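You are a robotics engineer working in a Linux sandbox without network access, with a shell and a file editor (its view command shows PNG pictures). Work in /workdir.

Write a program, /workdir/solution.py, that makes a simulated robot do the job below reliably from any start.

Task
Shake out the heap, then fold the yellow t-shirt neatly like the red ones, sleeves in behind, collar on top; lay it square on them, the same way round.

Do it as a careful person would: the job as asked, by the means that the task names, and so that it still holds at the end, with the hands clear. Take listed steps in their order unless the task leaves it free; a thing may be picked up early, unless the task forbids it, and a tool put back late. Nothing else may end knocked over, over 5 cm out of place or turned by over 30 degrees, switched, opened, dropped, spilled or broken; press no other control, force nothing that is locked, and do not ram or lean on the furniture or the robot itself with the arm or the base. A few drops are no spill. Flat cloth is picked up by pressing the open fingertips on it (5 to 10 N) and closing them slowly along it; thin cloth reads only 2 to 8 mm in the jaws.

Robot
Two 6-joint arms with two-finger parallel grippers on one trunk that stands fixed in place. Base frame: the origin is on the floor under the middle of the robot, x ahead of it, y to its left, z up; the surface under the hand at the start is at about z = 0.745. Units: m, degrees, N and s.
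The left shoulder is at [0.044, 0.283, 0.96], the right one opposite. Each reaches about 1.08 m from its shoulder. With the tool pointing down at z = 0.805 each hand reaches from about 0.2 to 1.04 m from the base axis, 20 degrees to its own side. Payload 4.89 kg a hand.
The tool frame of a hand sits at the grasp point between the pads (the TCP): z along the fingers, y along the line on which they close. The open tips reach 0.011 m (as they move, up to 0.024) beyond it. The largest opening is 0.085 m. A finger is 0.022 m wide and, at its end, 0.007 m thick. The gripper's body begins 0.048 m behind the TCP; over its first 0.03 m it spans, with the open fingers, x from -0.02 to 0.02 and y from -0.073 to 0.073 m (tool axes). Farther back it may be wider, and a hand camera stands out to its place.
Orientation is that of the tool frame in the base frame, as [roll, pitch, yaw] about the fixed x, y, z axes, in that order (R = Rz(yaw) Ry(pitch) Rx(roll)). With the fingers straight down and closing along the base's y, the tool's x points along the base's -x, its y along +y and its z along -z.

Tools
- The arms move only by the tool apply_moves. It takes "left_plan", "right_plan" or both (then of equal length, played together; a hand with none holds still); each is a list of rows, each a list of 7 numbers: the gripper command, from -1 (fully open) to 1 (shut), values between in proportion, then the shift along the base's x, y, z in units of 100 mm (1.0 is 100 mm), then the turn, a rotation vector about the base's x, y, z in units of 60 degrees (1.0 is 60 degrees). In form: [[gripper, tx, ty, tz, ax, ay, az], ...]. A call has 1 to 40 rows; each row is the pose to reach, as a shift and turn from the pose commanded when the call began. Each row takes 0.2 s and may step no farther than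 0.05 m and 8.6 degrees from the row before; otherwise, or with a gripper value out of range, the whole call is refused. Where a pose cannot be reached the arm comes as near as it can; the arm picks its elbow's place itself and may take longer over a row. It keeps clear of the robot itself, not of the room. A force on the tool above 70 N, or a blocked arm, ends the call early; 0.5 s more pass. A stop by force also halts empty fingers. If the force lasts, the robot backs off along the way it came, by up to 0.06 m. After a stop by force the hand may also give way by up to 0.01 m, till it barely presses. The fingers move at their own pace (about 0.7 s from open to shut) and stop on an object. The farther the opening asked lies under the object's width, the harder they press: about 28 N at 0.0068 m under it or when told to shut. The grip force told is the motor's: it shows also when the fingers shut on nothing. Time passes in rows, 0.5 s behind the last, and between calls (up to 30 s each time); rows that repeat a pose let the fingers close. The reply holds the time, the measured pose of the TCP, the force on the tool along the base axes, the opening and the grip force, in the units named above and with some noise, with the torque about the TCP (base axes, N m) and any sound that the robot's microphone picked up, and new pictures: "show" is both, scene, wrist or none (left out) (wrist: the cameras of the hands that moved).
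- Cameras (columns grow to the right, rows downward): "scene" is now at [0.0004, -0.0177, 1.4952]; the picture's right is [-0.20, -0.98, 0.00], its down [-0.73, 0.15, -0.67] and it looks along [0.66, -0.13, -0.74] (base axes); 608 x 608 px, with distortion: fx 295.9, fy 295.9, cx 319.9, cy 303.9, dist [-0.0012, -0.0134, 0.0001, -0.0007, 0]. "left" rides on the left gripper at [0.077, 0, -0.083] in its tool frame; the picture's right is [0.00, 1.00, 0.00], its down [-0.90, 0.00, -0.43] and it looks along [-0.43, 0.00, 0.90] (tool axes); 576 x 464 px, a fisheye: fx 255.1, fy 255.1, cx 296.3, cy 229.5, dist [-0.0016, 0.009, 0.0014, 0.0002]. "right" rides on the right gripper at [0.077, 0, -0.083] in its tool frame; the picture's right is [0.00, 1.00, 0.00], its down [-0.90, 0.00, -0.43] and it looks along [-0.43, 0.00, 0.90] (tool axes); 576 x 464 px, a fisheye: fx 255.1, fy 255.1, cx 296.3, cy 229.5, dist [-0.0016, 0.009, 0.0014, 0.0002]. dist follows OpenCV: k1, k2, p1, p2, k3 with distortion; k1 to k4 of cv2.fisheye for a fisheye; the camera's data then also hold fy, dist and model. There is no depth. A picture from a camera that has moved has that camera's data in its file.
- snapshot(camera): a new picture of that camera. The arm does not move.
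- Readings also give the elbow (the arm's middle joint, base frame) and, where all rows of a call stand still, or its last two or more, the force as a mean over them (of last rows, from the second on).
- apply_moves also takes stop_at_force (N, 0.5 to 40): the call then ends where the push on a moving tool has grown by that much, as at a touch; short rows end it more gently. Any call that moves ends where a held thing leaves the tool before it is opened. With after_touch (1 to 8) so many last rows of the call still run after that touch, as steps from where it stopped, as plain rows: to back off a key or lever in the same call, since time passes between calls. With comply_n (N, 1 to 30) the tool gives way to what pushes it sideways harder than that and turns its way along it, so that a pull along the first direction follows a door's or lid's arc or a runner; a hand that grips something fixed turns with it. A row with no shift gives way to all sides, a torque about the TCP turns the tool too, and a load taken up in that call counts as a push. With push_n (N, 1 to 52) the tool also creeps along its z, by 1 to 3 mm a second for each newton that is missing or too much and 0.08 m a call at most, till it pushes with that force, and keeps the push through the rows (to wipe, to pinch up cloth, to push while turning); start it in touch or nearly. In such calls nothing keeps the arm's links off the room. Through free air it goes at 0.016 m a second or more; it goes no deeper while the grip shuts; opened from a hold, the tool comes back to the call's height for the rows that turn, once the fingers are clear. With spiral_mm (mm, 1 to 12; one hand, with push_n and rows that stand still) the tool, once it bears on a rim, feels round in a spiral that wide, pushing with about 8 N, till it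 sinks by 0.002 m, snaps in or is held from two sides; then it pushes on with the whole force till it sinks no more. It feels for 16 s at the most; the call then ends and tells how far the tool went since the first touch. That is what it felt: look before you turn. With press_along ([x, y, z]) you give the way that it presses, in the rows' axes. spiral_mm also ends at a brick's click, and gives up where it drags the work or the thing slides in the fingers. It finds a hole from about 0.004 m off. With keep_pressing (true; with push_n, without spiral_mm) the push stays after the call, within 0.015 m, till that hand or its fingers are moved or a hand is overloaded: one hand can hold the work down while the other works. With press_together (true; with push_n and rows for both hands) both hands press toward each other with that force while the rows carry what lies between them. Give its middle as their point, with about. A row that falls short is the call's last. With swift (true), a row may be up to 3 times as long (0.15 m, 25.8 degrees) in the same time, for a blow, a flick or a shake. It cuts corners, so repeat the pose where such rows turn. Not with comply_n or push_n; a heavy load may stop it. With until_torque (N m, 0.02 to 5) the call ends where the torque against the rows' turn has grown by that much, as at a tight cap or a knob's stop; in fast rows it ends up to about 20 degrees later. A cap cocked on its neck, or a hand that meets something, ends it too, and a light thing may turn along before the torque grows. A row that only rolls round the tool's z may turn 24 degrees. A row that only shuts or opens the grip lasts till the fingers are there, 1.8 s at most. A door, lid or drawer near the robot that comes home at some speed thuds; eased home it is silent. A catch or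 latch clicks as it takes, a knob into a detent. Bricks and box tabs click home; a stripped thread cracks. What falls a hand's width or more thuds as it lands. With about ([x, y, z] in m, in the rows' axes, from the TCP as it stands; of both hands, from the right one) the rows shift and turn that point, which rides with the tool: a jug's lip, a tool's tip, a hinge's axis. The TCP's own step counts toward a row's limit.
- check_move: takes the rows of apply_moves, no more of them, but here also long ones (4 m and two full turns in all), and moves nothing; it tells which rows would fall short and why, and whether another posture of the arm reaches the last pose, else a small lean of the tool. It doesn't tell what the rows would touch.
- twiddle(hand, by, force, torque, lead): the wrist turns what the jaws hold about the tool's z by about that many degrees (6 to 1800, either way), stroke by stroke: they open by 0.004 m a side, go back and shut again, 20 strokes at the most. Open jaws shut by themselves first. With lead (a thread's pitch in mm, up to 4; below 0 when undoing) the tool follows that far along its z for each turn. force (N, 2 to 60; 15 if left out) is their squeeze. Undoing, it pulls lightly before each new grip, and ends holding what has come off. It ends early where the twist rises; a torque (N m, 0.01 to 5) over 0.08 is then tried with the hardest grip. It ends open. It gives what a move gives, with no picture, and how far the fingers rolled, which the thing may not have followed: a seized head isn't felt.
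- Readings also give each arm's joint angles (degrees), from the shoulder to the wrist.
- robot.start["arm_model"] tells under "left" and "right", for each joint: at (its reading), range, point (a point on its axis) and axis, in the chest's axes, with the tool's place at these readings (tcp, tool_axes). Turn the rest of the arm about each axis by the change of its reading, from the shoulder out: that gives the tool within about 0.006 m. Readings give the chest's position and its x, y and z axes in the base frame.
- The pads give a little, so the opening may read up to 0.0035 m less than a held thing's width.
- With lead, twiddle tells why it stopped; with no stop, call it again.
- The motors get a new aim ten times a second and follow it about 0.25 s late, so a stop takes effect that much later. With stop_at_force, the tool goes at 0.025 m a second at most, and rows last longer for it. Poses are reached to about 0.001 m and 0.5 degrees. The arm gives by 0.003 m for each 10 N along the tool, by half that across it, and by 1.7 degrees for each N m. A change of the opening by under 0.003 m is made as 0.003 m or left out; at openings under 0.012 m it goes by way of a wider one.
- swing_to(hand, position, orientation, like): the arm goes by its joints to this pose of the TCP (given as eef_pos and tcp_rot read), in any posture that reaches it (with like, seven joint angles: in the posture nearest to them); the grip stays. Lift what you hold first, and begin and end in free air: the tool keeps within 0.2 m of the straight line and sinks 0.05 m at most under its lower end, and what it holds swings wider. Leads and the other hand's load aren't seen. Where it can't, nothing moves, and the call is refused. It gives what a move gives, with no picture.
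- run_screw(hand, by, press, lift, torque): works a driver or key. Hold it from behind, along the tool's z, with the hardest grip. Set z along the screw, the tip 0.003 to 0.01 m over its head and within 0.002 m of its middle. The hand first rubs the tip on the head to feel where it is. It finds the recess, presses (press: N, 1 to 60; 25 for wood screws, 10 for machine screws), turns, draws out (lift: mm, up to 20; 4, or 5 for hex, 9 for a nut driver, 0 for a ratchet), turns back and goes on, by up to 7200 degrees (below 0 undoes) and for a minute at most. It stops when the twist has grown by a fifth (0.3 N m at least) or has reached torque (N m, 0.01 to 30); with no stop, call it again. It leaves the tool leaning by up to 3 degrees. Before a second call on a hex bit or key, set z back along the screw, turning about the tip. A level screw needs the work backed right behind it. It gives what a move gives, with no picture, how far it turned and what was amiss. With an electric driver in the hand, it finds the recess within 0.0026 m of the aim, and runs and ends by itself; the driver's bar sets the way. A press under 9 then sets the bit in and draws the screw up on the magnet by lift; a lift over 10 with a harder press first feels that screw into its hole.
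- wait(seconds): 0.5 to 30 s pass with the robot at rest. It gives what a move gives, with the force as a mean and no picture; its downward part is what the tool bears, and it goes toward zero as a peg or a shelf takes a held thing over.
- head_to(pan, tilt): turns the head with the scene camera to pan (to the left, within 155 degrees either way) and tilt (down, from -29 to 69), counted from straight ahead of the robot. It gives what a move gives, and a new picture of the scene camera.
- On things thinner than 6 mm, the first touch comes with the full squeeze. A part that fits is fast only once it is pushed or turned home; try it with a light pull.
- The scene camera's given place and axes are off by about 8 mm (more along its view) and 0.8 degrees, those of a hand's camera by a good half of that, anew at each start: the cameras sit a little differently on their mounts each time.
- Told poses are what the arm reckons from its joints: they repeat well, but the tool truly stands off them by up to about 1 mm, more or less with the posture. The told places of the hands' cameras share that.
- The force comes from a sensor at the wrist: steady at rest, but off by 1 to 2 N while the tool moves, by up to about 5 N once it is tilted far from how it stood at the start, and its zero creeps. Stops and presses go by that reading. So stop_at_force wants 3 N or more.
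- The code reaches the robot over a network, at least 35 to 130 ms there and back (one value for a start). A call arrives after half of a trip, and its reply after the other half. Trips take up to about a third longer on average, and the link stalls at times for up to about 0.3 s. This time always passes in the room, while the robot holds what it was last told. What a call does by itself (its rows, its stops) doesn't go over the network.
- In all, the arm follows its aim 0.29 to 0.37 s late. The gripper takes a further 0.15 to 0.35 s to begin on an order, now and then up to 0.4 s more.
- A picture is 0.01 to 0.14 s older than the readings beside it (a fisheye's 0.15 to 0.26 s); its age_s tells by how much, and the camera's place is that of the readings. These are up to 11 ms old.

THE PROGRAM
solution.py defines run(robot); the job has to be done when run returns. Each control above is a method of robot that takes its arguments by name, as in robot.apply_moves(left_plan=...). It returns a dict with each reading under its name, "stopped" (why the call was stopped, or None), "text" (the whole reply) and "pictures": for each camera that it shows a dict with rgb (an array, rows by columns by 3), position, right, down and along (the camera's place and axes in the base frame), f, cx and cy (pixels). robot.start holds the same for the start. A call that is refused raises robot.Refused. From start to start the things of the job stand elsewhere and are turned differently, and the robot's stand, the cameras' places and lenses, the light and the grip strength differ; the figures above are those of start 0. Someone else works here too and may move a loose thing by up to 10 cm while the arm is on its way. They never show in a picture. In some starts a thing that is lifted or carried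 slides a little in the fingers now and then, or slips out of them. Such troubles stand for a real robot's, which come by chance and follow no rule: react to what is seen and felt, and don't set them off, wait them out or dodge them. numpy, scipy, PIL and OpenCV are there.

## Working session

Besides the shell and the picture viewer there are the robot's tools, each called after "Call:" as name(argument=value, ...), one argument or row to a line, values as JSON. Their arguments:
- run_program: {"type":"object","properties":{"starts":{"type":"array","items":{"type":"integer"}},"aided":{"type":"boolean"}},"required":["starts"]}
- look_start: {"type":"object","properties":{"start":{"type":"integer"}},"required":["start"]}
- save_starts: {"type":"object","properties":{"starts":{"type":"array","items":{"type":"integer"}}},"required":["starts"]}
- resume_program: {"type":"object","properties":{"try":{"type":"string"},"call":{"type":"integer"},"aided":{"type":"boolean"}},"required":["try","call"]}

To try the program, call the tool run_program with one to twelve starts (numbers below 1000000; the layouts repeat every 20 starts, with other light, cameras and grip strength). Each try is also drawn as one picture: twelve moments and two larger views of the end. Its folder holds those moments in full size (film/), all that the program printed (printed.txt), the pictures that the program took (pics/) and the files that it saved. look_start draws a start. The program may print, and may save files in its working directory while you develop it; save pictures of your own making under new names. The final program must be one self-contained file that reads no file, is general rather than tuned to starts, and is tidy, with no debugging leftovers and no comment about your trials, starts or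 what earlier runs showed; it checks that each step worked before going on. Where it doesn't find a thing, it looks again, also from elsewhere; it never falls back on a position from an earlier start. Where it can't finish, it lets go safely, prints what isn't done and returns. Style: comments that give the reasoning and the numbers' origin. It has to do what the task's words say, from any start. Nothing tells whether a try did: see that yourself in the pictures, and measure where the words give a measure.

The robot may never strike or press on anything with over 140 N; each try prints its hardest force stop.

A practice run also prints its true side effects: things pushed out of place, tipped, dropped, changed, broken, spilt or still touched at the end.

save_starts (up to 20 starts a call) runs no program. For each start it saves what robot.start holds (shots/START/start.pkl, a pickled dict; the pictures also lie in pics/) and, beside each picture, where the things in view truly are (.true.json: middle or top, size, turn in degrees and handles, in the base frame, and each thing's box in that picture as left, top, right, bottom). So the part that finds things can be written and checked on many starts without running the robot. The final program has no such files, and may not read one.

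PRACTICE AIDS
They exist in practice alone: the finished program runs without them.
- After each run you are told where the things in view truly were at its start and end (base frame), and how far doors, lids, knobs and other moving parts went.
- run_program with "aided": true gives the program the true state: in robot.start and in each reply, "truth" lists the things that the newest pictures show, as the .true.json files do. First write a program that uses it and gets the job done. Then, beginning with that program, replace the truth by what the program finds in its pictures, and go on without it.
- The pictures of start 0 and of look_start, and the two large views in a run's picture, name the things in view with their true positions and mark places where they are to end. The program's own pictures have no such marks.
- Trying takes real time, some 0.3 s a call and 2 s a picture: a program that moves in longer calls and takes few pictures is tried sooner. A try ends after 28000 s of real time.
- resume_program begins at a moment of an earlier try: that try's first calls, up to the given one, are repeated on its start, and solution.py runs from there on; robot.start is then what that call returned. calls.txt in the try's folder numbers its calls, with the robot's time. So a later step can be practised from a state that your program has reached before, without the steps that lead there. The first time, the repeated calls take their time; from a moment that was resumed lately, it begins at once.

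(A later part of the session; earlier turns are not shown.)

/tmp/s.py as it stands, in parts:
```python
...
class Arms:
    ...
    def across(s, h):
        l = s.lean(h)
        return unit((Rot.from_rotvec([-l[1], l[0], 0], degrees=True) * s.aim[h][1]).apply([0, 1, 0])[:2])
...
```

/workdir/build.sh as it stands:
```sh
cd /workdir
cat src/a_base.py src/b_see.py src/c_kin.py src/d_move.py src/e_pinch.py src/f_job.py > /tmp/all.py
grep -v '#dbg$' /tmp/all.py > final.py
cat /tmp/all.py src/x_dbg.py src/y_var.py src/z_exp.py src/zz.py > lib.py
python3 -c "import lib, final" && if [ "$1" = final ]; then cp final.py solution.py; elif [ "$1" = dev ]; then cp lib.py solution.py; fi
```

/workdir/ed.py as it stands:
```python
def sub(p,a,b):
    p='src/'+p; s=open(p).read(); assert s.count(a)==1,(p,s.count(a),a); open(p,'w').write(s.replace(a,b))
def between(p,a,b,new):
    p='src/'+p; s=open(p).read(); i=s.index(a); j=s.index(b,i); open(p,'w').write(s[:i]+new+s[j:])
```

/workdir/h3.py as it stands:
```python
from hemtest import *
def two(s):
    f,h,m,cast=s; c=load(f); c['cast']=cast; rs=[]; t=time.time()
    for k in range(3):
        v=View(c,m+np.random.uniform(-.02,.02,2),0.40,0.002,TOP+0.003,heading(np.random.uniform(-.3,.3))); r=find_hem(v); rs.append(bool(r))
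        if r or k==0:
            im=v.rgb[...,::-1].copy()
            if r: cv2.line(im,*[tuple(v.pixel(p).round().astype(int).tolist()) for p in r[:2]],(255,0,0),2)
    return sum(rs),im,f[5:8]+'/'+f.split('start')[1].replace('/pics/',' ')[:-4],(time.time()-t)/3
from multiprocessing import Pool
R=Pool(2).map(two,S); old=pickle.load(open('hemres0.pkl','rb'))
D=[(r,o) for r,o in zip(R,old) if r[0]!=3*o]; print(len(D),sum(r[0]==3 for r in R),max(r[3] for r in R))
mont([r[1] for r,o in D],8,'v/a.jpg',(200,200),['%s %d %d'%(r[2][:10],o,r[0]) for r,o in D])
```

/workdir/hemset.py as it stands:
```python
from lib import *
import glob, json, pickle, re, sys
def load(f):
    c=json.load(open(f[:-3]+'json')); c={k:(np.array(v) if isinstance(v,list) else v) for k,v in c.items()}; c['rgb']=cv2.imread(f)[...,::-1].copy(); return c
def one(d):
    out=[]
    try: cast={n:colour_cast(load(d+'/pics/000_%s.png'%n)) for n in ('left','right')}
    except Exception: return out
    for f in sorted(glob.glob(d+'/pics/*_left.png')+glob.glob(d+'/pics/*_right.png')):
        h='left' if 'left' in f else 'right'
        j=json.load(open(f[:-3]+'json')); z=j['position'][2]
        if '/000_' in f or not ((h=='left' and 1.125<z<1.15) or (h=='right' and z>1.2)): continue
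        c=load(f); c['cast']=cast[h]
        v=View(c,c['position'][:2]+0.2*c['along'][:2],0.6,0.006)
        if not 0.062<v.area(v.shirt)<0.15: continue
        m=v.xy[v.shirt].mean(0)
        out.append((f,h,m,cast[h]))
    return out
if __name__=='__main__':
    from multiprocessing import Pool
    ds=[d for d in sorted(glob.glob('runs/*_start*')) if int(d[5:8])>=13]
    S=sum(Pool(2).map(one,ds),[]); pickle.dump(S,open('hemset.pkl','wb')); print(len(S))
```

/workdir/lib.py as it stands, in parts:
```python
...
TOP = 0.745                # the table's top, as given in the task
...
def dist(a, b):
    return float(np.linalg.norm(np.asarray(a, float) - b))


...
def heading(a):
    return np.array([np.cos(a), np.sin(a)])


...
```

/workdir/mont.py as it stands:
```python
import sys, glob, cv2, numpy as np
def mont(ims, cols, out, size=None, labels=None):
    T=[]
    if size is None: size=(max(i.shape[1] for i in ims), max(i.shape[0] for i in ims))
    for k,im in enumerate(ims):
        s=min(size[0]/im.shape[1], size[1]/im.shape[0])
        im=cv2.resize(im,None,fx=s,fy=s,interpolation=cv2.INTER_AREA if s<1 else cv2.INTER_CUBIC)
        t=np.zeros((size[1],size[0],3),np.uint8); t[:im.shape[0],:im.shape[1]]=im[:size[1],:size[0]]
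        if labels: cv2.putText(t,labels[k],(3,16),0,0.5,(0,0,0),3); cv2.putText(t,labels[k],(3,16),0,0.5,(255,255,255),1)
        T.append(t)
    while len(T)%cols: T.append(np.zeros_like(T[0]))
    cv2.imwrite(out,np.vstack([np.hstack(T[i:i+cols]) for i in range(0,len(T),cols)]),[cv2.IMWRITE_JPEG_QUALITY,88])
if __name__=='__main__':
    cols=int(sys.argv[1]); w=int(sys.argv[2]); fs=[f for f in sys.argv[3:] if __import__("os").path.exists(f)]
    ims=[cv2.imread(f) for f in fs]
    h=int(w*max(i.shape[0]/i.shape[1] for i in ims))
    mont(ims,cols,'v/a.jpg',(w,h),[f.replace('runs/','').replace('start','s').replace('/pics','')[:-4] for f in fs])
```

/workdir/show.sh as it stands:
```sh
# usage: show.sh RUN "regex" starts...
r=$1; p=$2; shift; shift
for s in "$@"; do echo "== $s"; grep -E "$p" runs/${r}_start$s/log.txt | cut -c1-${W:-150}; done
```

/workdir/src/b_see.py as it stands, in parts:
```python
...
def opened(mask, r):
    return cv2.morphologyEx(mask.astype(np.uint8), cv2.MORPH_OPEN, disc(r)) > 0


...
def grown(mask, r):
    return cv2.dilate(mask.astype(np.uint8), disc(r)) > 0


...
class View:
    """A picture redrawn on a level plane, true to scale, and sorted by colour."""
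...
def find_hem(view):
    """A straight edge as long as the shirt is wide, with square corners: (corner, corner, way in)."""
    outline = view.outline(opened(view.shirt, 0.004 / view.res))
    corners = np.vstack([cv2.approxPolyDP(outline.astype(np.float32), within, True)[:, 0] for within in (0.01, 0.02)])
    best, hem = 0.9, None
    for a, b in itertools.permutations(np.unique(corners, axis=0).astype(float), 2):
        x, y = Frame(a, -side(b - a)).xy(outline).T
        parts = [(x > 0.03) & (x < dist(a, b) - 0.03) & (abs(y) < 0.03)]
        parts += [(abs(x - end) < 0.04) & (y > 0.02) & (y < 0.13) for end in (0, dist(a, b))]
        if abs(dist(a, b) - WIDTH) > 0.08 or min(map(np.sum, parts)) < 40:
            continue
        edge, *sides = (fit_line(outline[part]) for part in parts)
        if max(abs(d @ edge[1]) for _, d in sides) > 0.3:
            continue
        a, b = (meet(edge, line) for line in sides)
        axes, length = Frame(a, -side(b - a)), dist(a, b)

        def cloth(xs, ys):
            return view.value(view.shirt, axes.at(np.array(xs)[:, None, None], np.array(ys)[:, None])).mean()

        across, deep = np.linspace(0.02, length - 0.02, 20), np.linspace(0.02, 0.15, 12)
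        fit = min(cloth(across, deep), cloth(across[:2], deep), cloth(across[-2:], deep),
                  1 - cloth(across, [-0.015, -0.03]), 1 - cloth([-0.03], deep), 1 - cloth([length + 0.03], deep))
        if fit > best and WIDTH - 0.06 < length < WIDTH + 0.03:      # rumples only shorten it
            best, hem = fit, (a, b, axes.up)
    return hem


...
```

View /workdir/v/a.jpg

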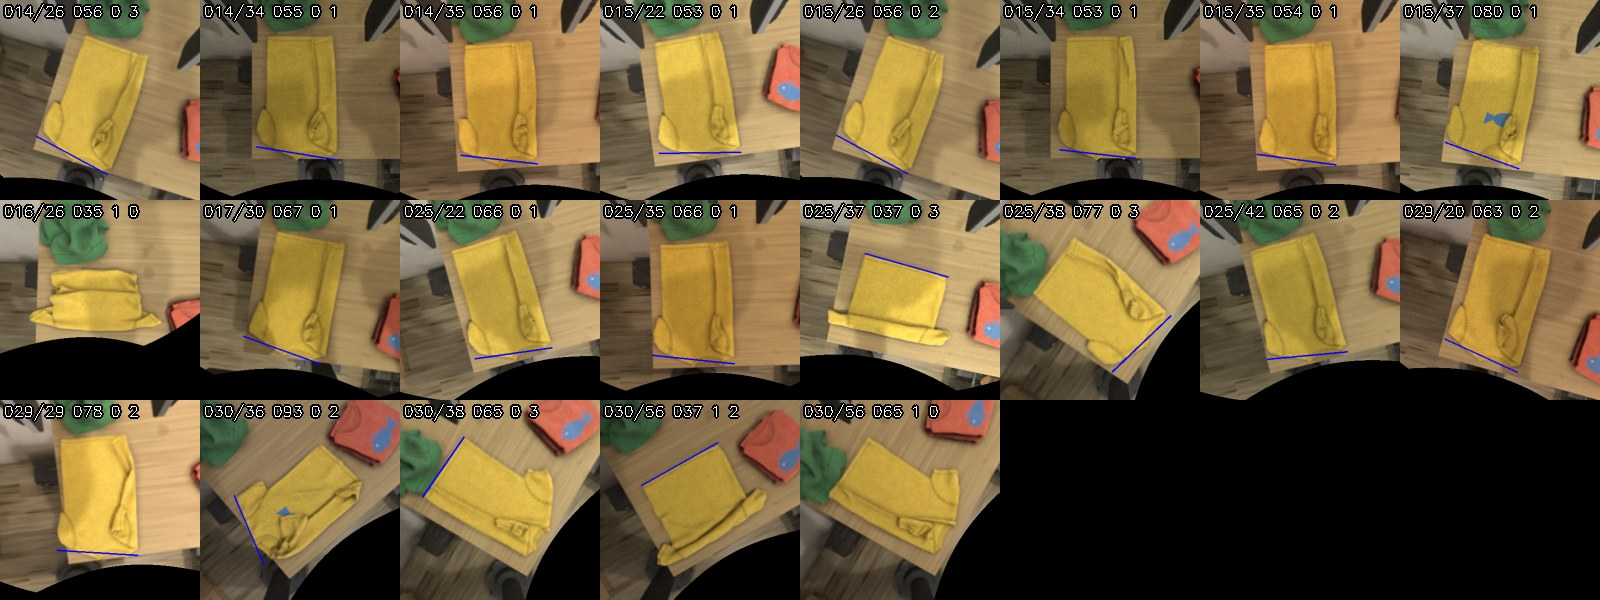

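```bash
cd /workdir; cat > e.py <<'E'
from ed import *
sub('b_see.py','''cloth(across[-2:], deep),
                  1 - cloth''','''cloth(across[-2:], deep),
                  cloth([0.014, length - 0.014], [0.014]), 1 - cloth''')
sub('b_see.py','''[-0.015, -0.03]), 1 - cloth([-0.03], deep)''','''[-0.015, -0.03]),
                  1 - cloth([-0.03], deep)''')
E
python3 e.py; sh build.sh; python3 h3.py; cat > h2.py <<'E'
from hemset import *
S=pickle.load(open('hemset.pkl','rb'))
for f,h,m,cast in S:
    if not any(k in f for k in ('030_start56/pics/037',)): continue
    c=load(f); c['cast']=cast
    for k in range(6):
        v=View(c,m+np.random.uniform(-.02,.02,2),0.40,0.002,TOP+0.003,heading(np.random.uniform(-.3,.3))); r=find_hem(v); print(f,r and dist(r[0],r[1]))
        if not r: im=v.rgb[...,::-1].copy(); im[v.shirt&~opened(v.shirt,0)|(grown(v.shirt,1)&~v.shirt)]=(255,0,255); cv2.imwrite('v/b.jpg',cv2.resize(im,None,fx=2,fy=2))
E
python3 h2.py
```

```text
12 155 0.04381235440572103
runs/030_start56/pics/037_right.png 0.35093842406099335
runs/030_start56/pics/037_right.png 0.3510853844481146
runs/030_start56/pics/037_right.png 0.3510275975362635
runs/030_start56/pics/037_right.png 0.35049367903098183
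runs/030_start56/pics/037_right.png 0.35122326378117796
runs/030_start56/pics/037_right.png 0.3507386886310001
```

View /workdir/v/a.jpg

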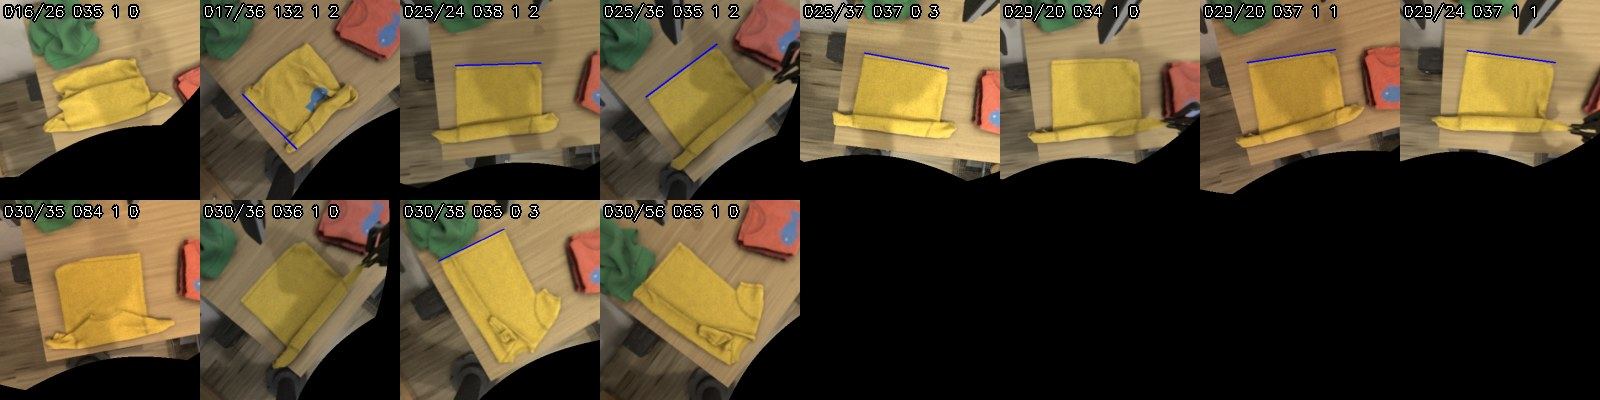

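```bash
cd /workdir; sed -i 's/cloth(\[0.014, length - 0.014\], \[0.014\])/cloth([0.022, length - 0.022], [0.022])/' src/b_see.py; sh build.sh; python3 h3.py; cat > m1.py <<'E'
import sys,glob,cv2
from mont import mont
run=sys.argv[1]; names=sys.argv[2].split(','); ims=[];L=[]
for s in sys.argv[4:]:
    fs=sorted(glob.glob(f'runs/{run}_start{s}/d*.png'),key=lambda f:int(f.split('/d')[1].split('_')[0]))
    for n in names:
        n,k=n.split(':') if ':' in n else (n,0)
        c=[f for f in fs if f.endswith('_'+n+'.png')]
        f=c[int(k)] if len(c)>max(int(k),-int(k)-1) else fs[0]
        im=cv2.imread(f); m=im.shape[0]; c=int(m*(1-float(sys.argv[3]))/2); ims.append(im[c:m-c,c:m-c]); L.append(f.split('start')[1][:-4])
w=min(400,1900//len(names)); mont(ims,len(names),'v/a.jpg',(w,w),L)
E
python3 m1.py 030 fold_left_side:0,fold_right_side:0,fold_in_half:0,carry:0 0.75 38 56 29 49 69
```

```text
9 163 0.04668013254801432
```

View /workdir/v/a.jpg

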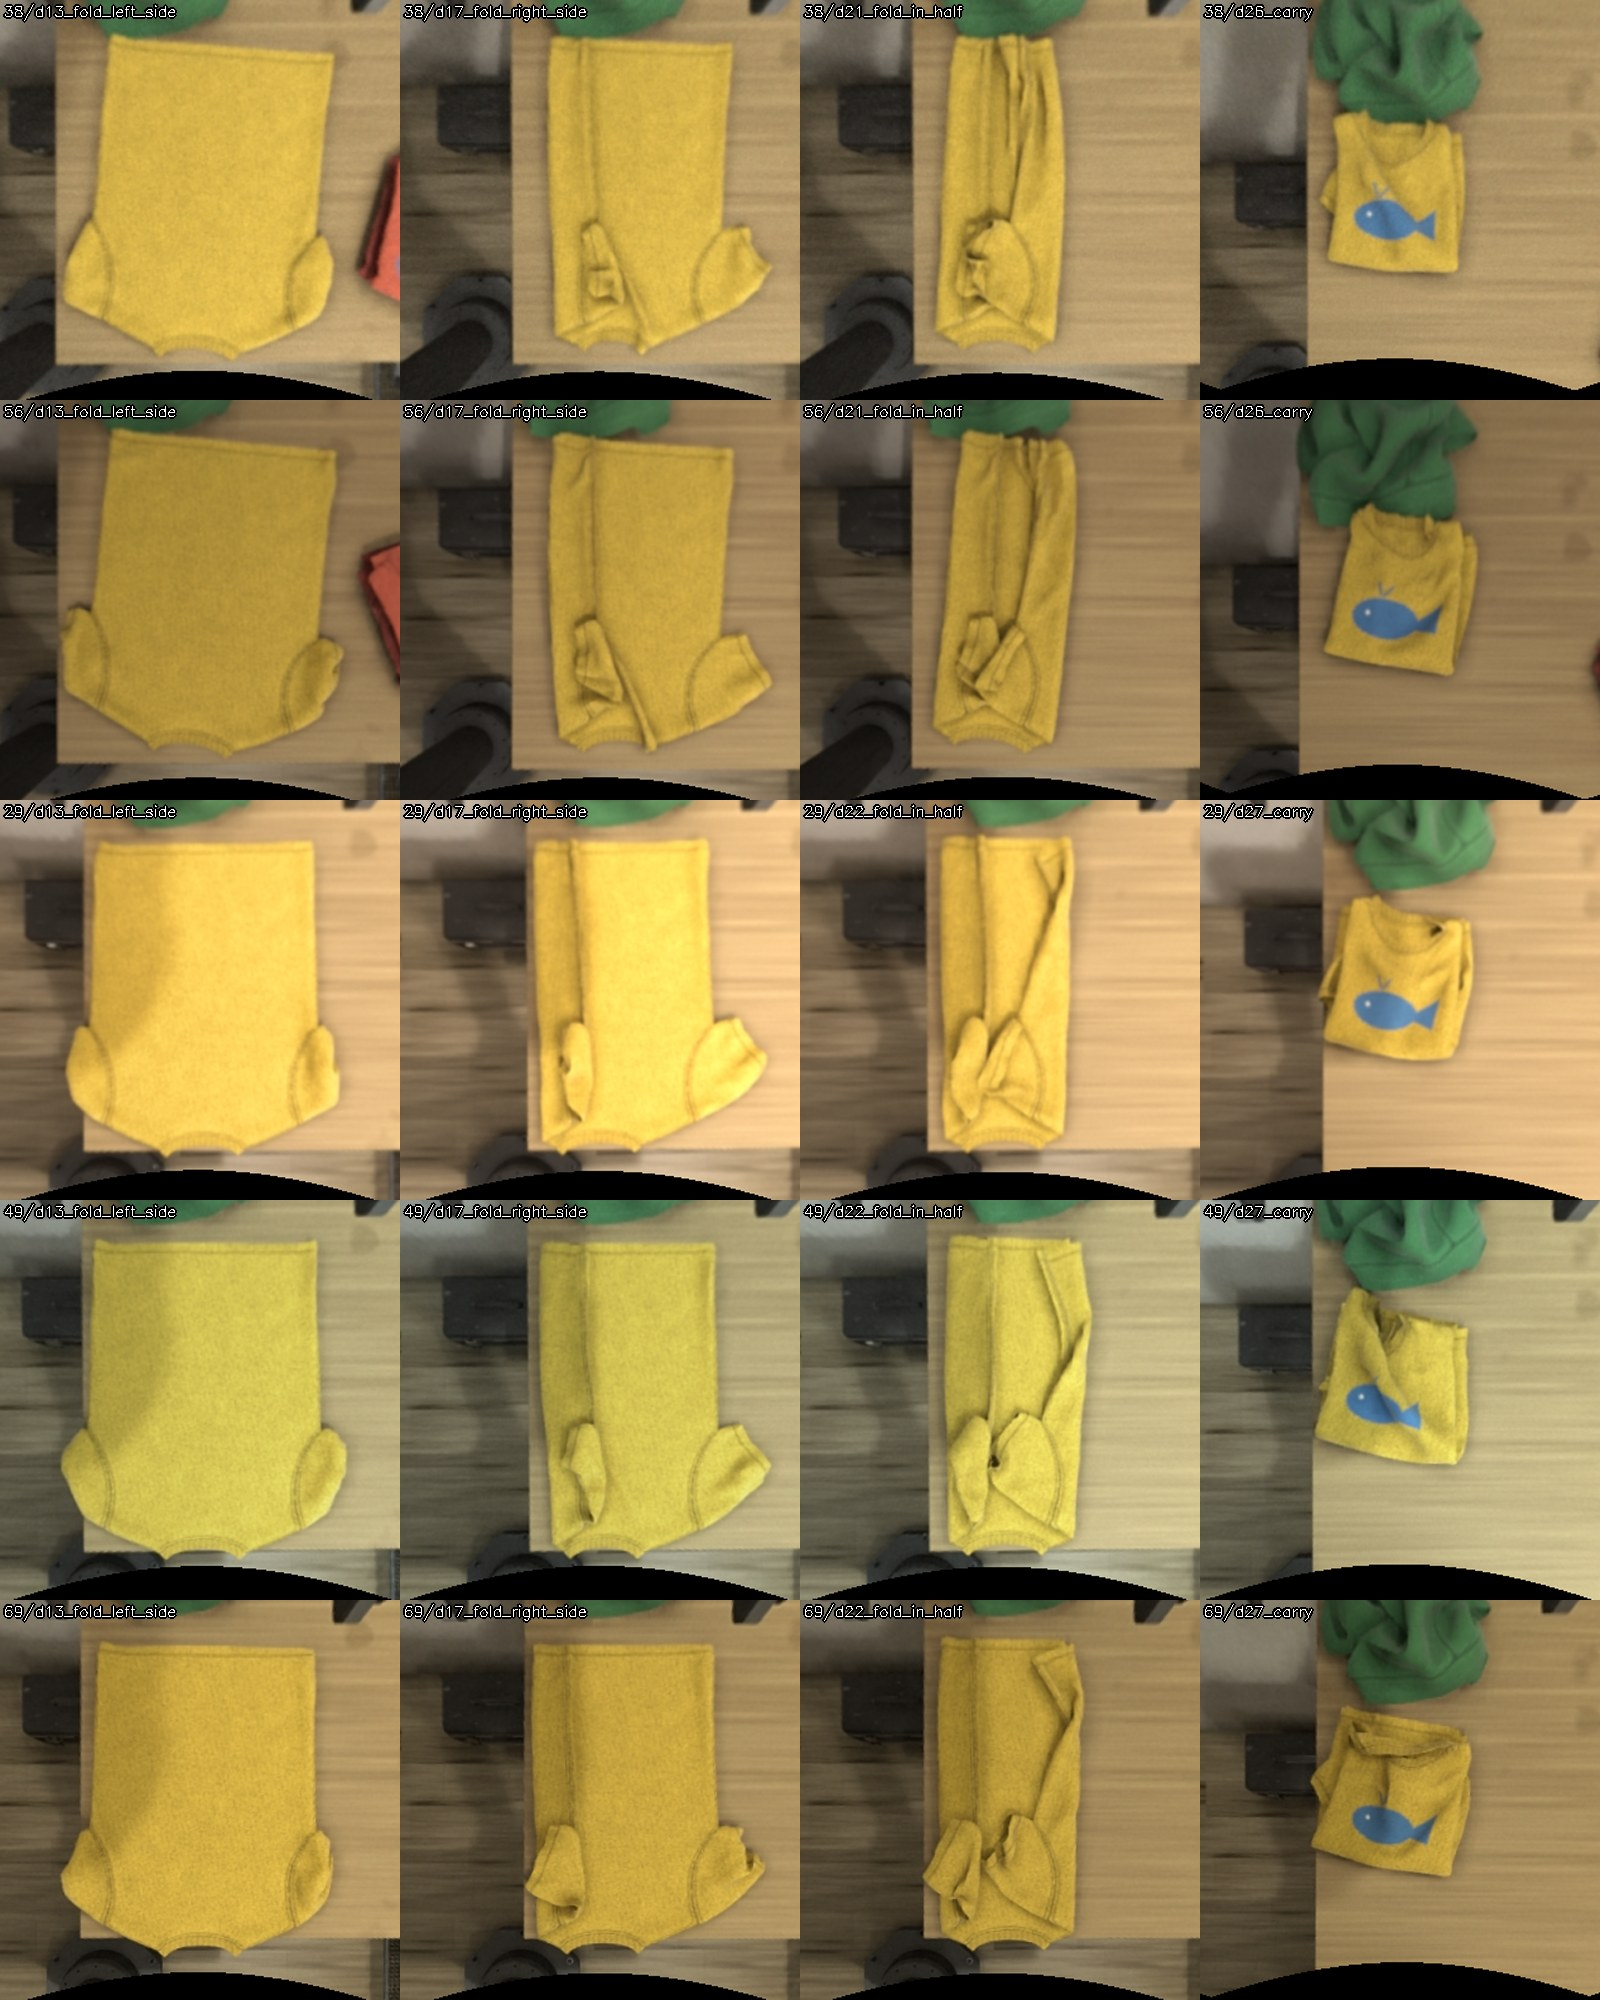

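```bash
cd /workdir; python3 m1.py 030 fold_left_side:0,fold_right_side:0,fold_in_half:0,carry:0 0.75 20 22 23 37 55; W=100 sh show.sh 030 "  side" 20 22 23 37 55 | tr '\n' ' '
```

```text
== 20   side -1 0.02 0.182   side -1 0.38 0.219   side -1 0.01 0.114   side -1 0.38 0.097   side 1 0.023 0.178   side 1 0.38 0.224   side 1 0.03 0.102   side 1 0.38 0.088 == 22   side -1 0.017 0.176   side -1 0.38 0.217   side -1 0.013 0.115   side -1 0.38 0.099   side 1 0.024 0.173   side 1 0.38 0.2   side 1 0.022 0.106   side 1 0.38 0.108 == 23   side -1 0.017 0.175   side -1 0.38 0.216   side -1 0.018 0.109   side -1 0.38 0.085   side 1 0.023 0.183   side 1 0.38 0.218   side 1 0.022 0.128   side 1 0.38 0.077 == 37   side -1 0.017 0.172   side -1 0.38 0.215   side -1 0.018 0.11   side -1 0.38 0.101   side 1 0.026 0.176   side 1 0.38 0.204   side 1 0.019 0.127   side 1 0.38 0.111 == 55   side -1 0.02 0.178   side -1 0.38 0.212   side -1 0.015 0.113   side -1 0.38 0.102   side 1 0.023 0.177   side 1 0.38 0.213   side 1 0.027 0.098   side 1 0.38 0.099 
```

View /workdir/v/a.jpg

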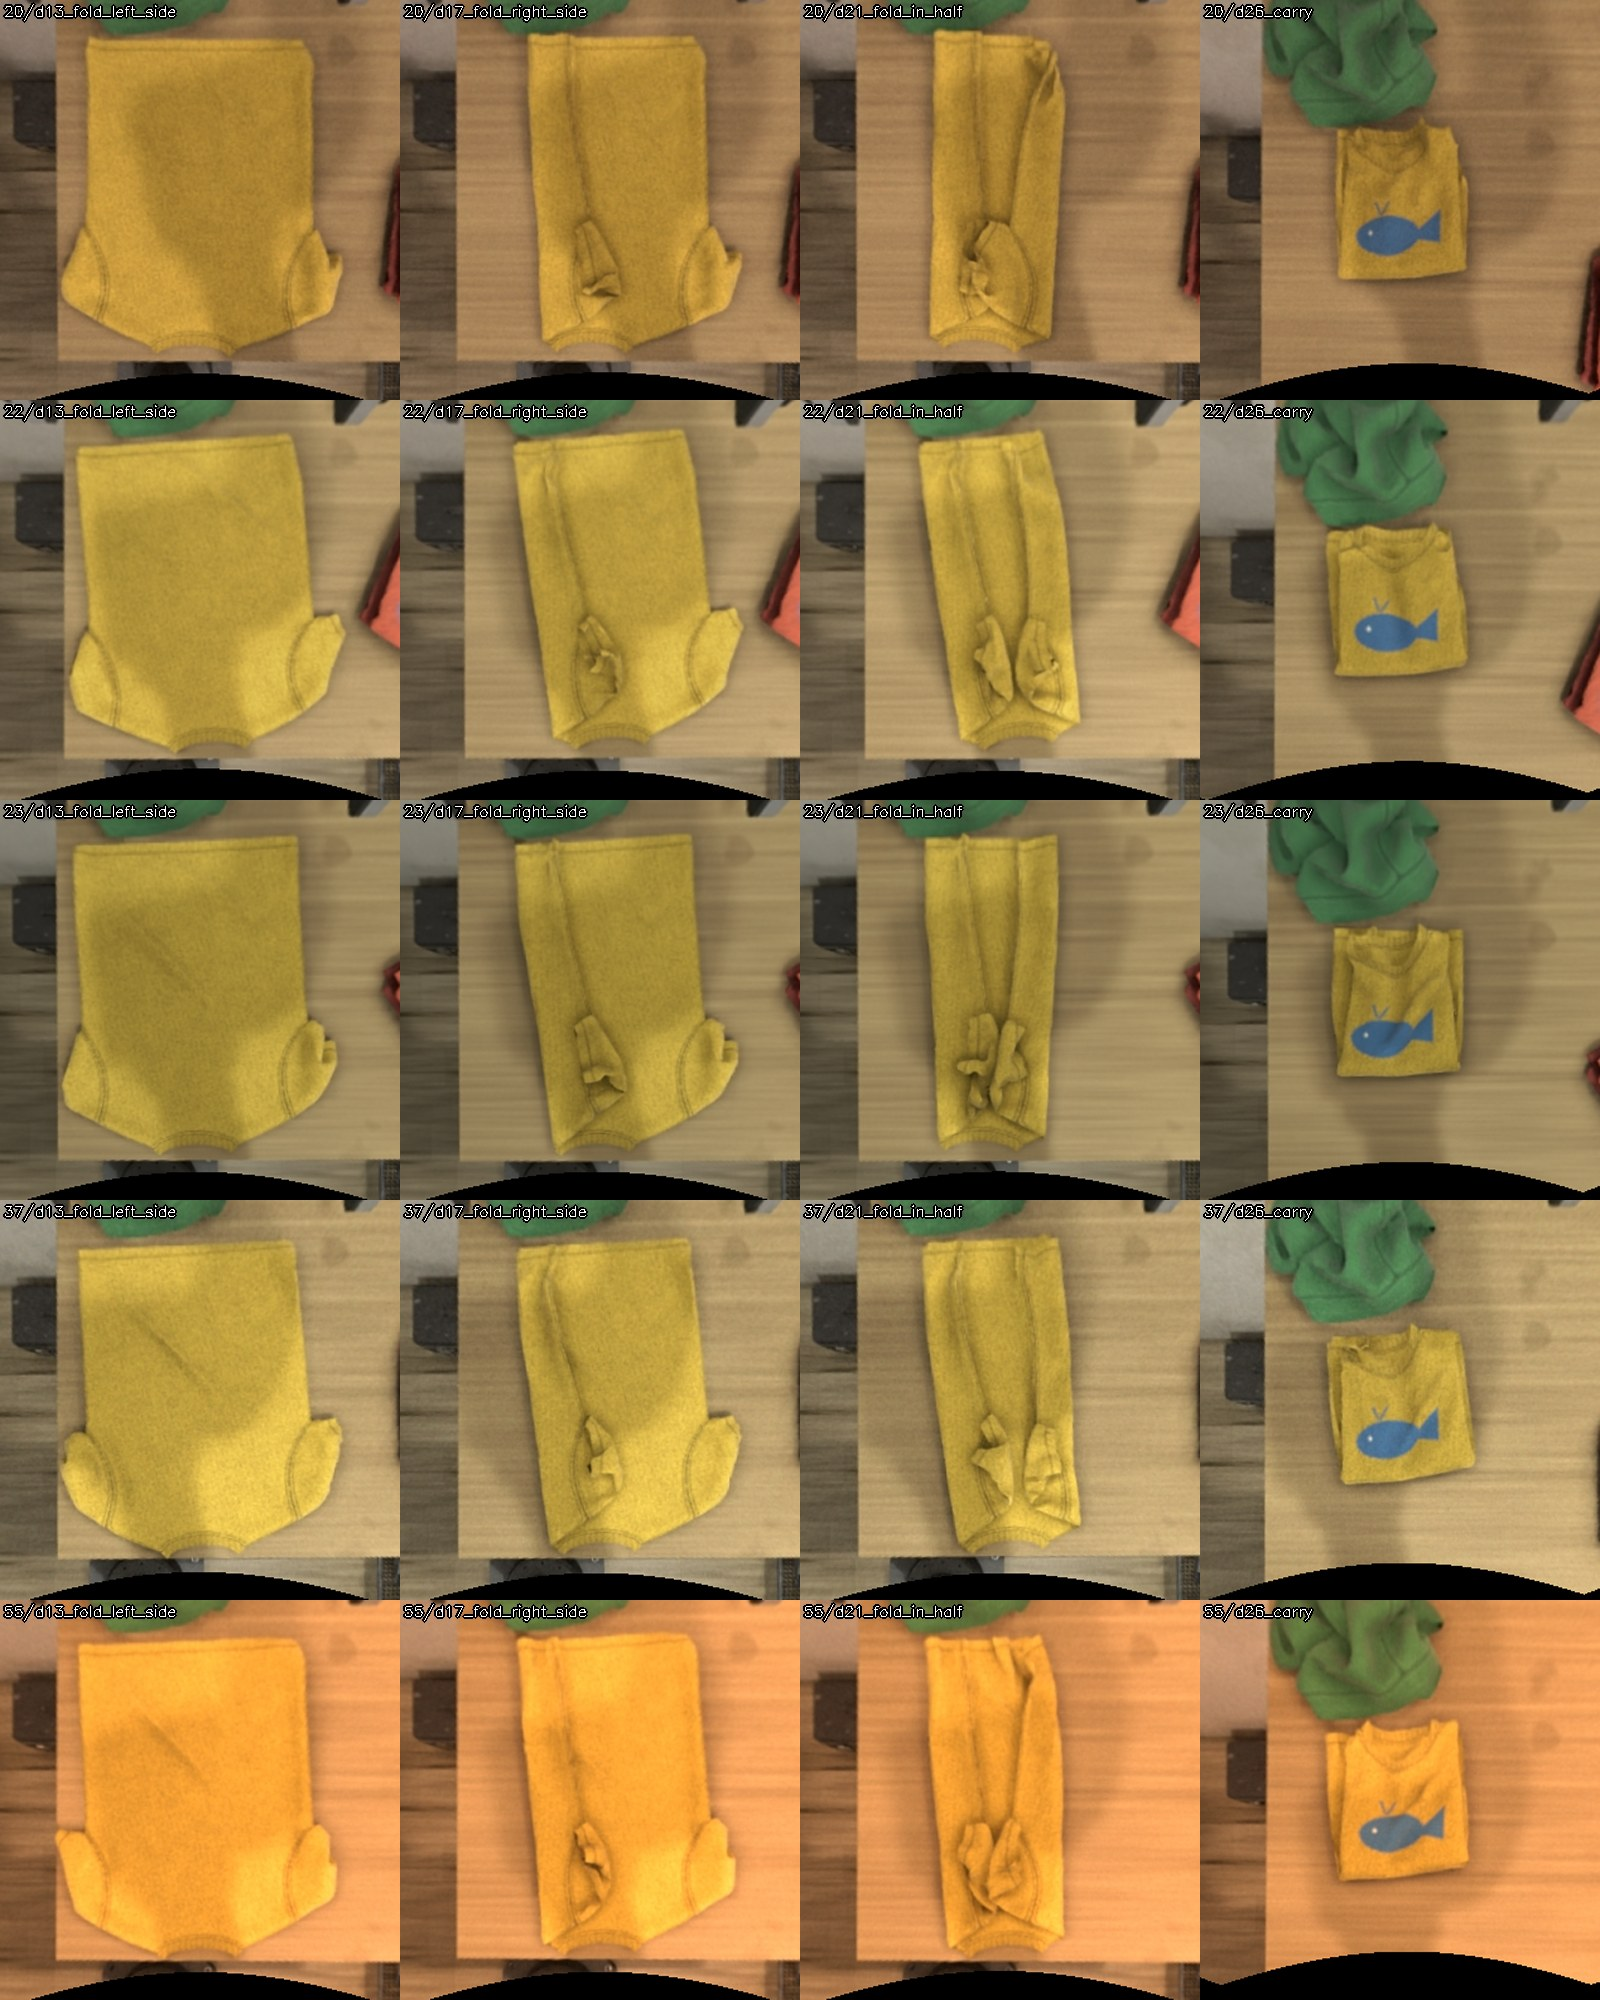

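```bash
cd /workdir; for s in 49 69; do echo == $s; sed -n '/STEP fold_in_half/,/STEP carry/p' runs/030_start$s/log.txt | grep -v TRUTH | cut -c1-200; done; sed -n '/SETBACK carry/,$p' runs/030_start49/log.txt | grep -v TRUTH | cut -c1-170 | tail -32;  python3 mont.py 7 270 $(ls runs/030_start49/d2[3-9]*.png runs/030_start49/d3*.png runs/030_start69/d2[3-9]*.png runs/030_start69/d3*.png| grep -v final)
```

```text
== 49
STEP fold_in_half 186.6
strip [0.942, -0.327] [-0.999, 0.039] [0.216, 0.504] [0.212, 0.227, 0.23, 0.225, 0.218, 0.212, 0.205, 0.203] 0.117
  choice 0.221 0.02 ['left', 'right'] {} skew 0.0
   mv67 t=191.7 r=862 16 ('l', [0.4711, -0.2229, 0.844], [0, -10], [-0.6, 0.5, 0.9], 0.04) ('r', [0.4758, -0.3939, 0.8449], [0, 10], [-0.5, -0.4, 1.1], 0.0404)  
  aim [0.011, -0.006]
  aim [0.008, -0.005]
   mv68 t=192.9 r=863 2 ('l', [0.4818, -0.2285, 0.8007], [0, -10], [-0.8, 0.4, 0.3], 0.04) ('r', [0.4839, -0.3998, 0.8013], [0, 10], [-0.3, -0.5, 1.2], 0.0404)  
   mv69 t=194.8 r=873 2 ('l', [0.4821, -0.2288, 0.7725], [0, -10], [-0.9, 0.3, 5.7], 0.04) ('r', [0.4839, -0.3994, 0.7719], [0, 10], [-0.8, 0.3, 2.8], 0.0404)  
   mv70 t=195.8 r=880 1 ('l', [0.482, -0.2288, 0.7726], [0, -10], [-0.4, 0.1, 5.4], 0.04) ('r', [0.4844, -0.3997, 0.7714], [0, 10], [-0.9, 0.3, 6.3], 0.0404)  
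   mv71 t=201.5 r=925 1 ('l', [0.4829, -0.2291, 0.7741], [0, -10], [1.0, 0.1, 8.6], 0.0036) ('r', [0.4856, -0.4003, 0.773], [0, 10], [0.6, 0.2, 11.1], 0.0064)  
  pull 0.035
   mv72 t=206.6 r=971 14 ('l', [0.7851, -0.2402, 0.8808], [22, -12], [-0.5, -0.7, 0.0], 0.0028) ('r', [0.7878, -0.412, 0.8809], [0, 8], [-0.4, 0.6, 0.6], 0.0048)  
  aim [0.006, -0.0]
  aim [0.004, -0.0]
   mv73 t=208.6 r=992 6 ('l', [0.8456, -0.2355, 0.7819], [33, -33], [-0.8, 0.0, 3.8], 0.0028) ('r', [0.849, -0.4104, 0.7892], [0, 0], [-0.6, 0.2, 1.6], 0.0048)  
   mv74 t=209.9 r=1004 1 ('l', [0.8457, -0.2352, 0.7817], [33, -33], [0.1, 0.0, 3.6], 0.022) ('r', [0.8486, -0.4114, 0.7887], [0, 0], [-0.4, 0.0, 0.8], 0.0216)  
   strain 1.692 3 {'lspan': (1.7, 1)}
   mv75 t=211.5 r=1017 2 ('l', [0.9027, -0.2373, 0.7914], [33, -33], [-0.3, -0.3, 0.9], 0.022) ('r', [0.9129, -0.4134, 0.8037], [0, 0], [-0.3, 0.3, 0.4], 0.0216)  
STEP carry 211.5
== 69
STEP fold_in_half 191.6
strip [0.927, -0.319] [-1.0, 0.026] [0.222, 0.498] [0.214, 0.23, 0.226, 0.224, 0.222, 0.22, 0.242, 0.212] 0.132
  choice 0.136 0.002 ['left', 'right'] {} skew 0.0
   mv70 t=195.8 r=894 12 ('l', [0.4682, -0.2214, 0.8434], [0, 0], [-0.4, 1.4, 0.7], 0.0396) ('r', [0.4716, -0.3973, 0.8448], [0, 0], [-0.1, 0.6, -0.7], 0.0404)  
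  aim [-0.002, -0.003]
  aim [0.003, -0.005]
   mv71 t=197.0 r=896 2 ('l', [0.4663, -0.2236, 0.7986], [0, 0], [-0.5, 0.5, 0.4], 0.0396) ('r', [0.474, -0.4031, 0.799], [0, 0], [0.5, 0.6, -0.4], 0.0404)  
   mv72 t=199.0 r=906 2 ('l', [0.4665, -0.2243, 0.7713], [0, 0], [-1.1, 0.6, 5.9], 0.04) ('r', [0.4737, -0.4028, 0.7715], [0, 0], [0.6, -0.3, 5.1], 0.0408)  
   mv73 t=204.7 r=966 1 ('l', [0.4663, -0.2243, 0.7728], [0, 0], [-0.8, 0.5, 9.8], 0.0032) ('r', [0.4753, -0.4028, 0.7733], [0, 0], [3.7, 0.6, 10.0], 0.0052)  
  pull 0
   mv74 t=209.8 r=1014 14 ('l', [0.8069, -0.2207, 0.8743], [17, -30], [-1.4, -2.1, 1.9], 0.0028) ('r', [0.8111, -0.4119, 0.8765], [0, 0], [0.6, 0.5, -0.7], 0.0048)  
  aim [-0.021, 0.001]
  aim [-0.018, 0.0]
   mv75 t=212.6 r=1040 5 ('l', [0.8369, -0.2273, 0.7833], [30, -17], [-0.5, -0.9, 4.2], 0.0028) ('r', [0.8475, -0.4121, 0.7889], [0, 0], [0.4, 0.4, 0.8], 0.0048)  
   mv76 t=213.9 r=1052 1 ('l', [0.8371, -0.227, 0.7841], [30, -17], [0.2, -0.7, 4.8], 0.0216) ('r', [0.8477, -0.4121, 0.7881], [0, 0], [0.1, 0.0, 0.0], 0.022)  
   strain 1.2 3 {'lspan': (1.2, 1)}
   mv77 t=216.2 r=1072 3 ('l', [0.898, -0.2297, 0.7949], [43, -18], [-0.5, -1.7, 3.2], 0.0216) ('r', [0.913, -0.4137, 0.8039], [0, 0], [0.2, 0.2, -1.1], 0.022)  
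STEP carry 216.2
   mv80 t=223.9 r=1049 9 ('r', [0.9143, -0.2675, 0.8454], [0, 0], [-0.3, 0.1, 0.3], 0.0504)  
  aim [0.012, -0.001]
   mv81 t=225.1 r=1053 2 ('r', [0.9265, -0.2686, 0.8009], [0, 0], [-0.1, 0.1, 0.6], 0.0504)  
   mv82 t=227.0 r=1066 2 ('r', [0.9266, -0.2685, 0.7735], [0, 0], [-0.8, -0.3, 5.9], 0.0508)  
   mv83 t=230.0 r=1094 1 ('r', [0.9269, -0.2674, 0.7762], [0, 0], [-1.6, 1.4, 10.8], 0.0092)  
   mv84 t=234.9 r=1140 16 ('r', [0.6909, -0.3147, 1.3382], [8, 0], [0.1, -0.3, -0.8], 0.0088)  
   mv85 t=237.4 r=1171 9 ('r', [0.6911, -0.3147, 1.3374], [8, 0], [-0.6, 0.2, -0.3], 0.0088)  
   mv86 t=240.9 r=1201 14 ('r', [0.6916, -0.5848, 1.048], [0, 0], [0.0, 0.0, -0.4], 0.0088)   RED [0.703, -0.851]
   mv87 t=244.4 r=1228 14 ('l', [0.68, -0.2141, 0.9482], [16, 0], [-0.2, 1.0, -0.2], 0.0852)   RED [0.703, -0.851]
   mv88 t=248.0 r=1253 14 ('l', [0.5884, -0.0533, 1.0887], [0, 0], [-0.6, 0.4, -0.1], 0.0852)   RED [0.703, -0.851]
   mv89 t=253.0 r=1296 21 ('r', [0.692, -0.5848, 0.8483], [0, 0], [-0.3, 0.2, 0.5], 0.0088)   RED [0.703, -0.851]
   mv90 t=256.5 r=1323 14 ('l', [0.6807, -0.2144, 0.9481], [16, 0], [0.0, 0.8, -0.2], 0.0852)   RED [0.703, -0.851]
  choice 0.753 0.13 ['left'] {} skew 0.0
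   mv91 t=262.9 r=1365 28 ('l', [0.661, -0.3646, 0.8351], [0, -35], [-0.8, -0.5, 1.8], 0.0356)   RED [0.703, -0.851]
  aim [0.009, -0.004]
   mv92 t=263.8 r=1372 1 ('l', [0.6709, -0.3683, 0.7956], [0, -35], [-0.5, -0.2, 2.1], 0.0356)   RED [0.703, -0.851]
   mv93 t=265.8 r=1384 2 ('l', [0.6714, -0.3685, 0.7702], [0, -35], [-1.3, 0.8, 9.5], 0.0364)   RED [0.703, -0.851]
   mv94 t=267.3 r=1394 1 ('l', [0.6708, -0.3687, 0.7713], [0, -35], [-4.4, 1.2, 10.8], 0.0036)   RED [0.703, -0.851]
   mv95 t=270.7 r=1420 12 ('l', [0.7043, -0.2494, 1.1565], [33, -33], [0.2, -0.4, 0.4], 0.0032) ('r', [0.7233, -0.4479, 1.168], [0, 0], [-0.5, 0.4, -0.4], 0.0088)  
   mv96 t=274.0 r=1443 4 ('l', [0.705, -0.1925, 1.1564], [33, -33], [-0.4, -2.4, 0.5], 0.0032) ('r', [0.7228, -0.5048, 1.1678], [0, 0], [-0.6, 2.4, -0.1], 0.0092) stopped
   mv97 t=275.3 r=1453 1 ('l', [0.7044, -0.1993, 1.1565], [33, -33], [-0.3, -0.9, 1.0], 0.0032) ('r', [0.7226, -0.4982, 1.1679], [0, 0], [-0.1, 0.8, -0.3], 0.0088)  
gap 0.286
   mv98 t=277.8 r=1470 9 ('l', [0.7045, -0.1991, 1.1566], [33, -33], [-0.3, -1.5, 1.0], 0.0032) ('r', [0.722, -0.4975, 1.1682], [0, 0], [-0.5, 1.2, 0.0], 0.0088)  
   mv99 t=281.7 r=1497 15 ('l', [0.511, -0.2096, 0.8014], [0, 0], [-0.3, -0.8, -0.2], 0.0032) ('r', [0.5083, -0.4956, 0.8305], [0, 0], [0.1, 1.6, 0.2], 0.0088)   RED [0.7
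   mv100 t=283.0 r=1506 1 ('l', [0.511, -0.2092, 0.8009], [0, 0], [-0.1, 0.3, 0.0], 0.0304)   RED [0.703, -0.851]
   mv101 t=287.2 r=1531 17 ('l', [0.6866, -0.2485, 1.0511], [22, -12], [-0.5, 0.3, -0.1], 0.0852)   RED [0.703, -0.851]
  choice 12.689 6.426 ['left'] {'lspan': (1.2, 1), 'ltop': (0.7, 1)} skew 0.8
SETBACK shake_out Setback('the cloth lies out of reach')
   mv102 t=288.4 r=1538 1 ('r', [0.5086, -0.4958, 0.8097], [0, 0], [0.2, 0.1, 0.2], 0.0088)   RED [0.703, -0.851]
   mv103 t=290.1 r=1547 1 ('l', [0.686, -0.2494, 1.0515], [22, -12], [-0.3, -0.1, -0.4], 0.0404) ('r', [0.5085, -0.4958, 0.8097], [0, 0], [0.0, -0.2, 0.0], 0.04)   RED [0
   mv104 t=291.4 r=1553 3 ('l', [0.6859, -0.2494, 1.0515], [22, -12], [-0.2, 0.2, -0.3], 0.0404) ('r', [0.5084, -0.4959, 0.9298], [0, 0], [-0.1, 0.0, -0.2], 0.04)   RED [
   mv105 t=295.5 r=1558 12 ('r', [0.7016, -0.8542, 1.0149], [0, 0], [-0.4, 0.2, 0.0], 0.0852)   RED [0.703, -0.851]
```

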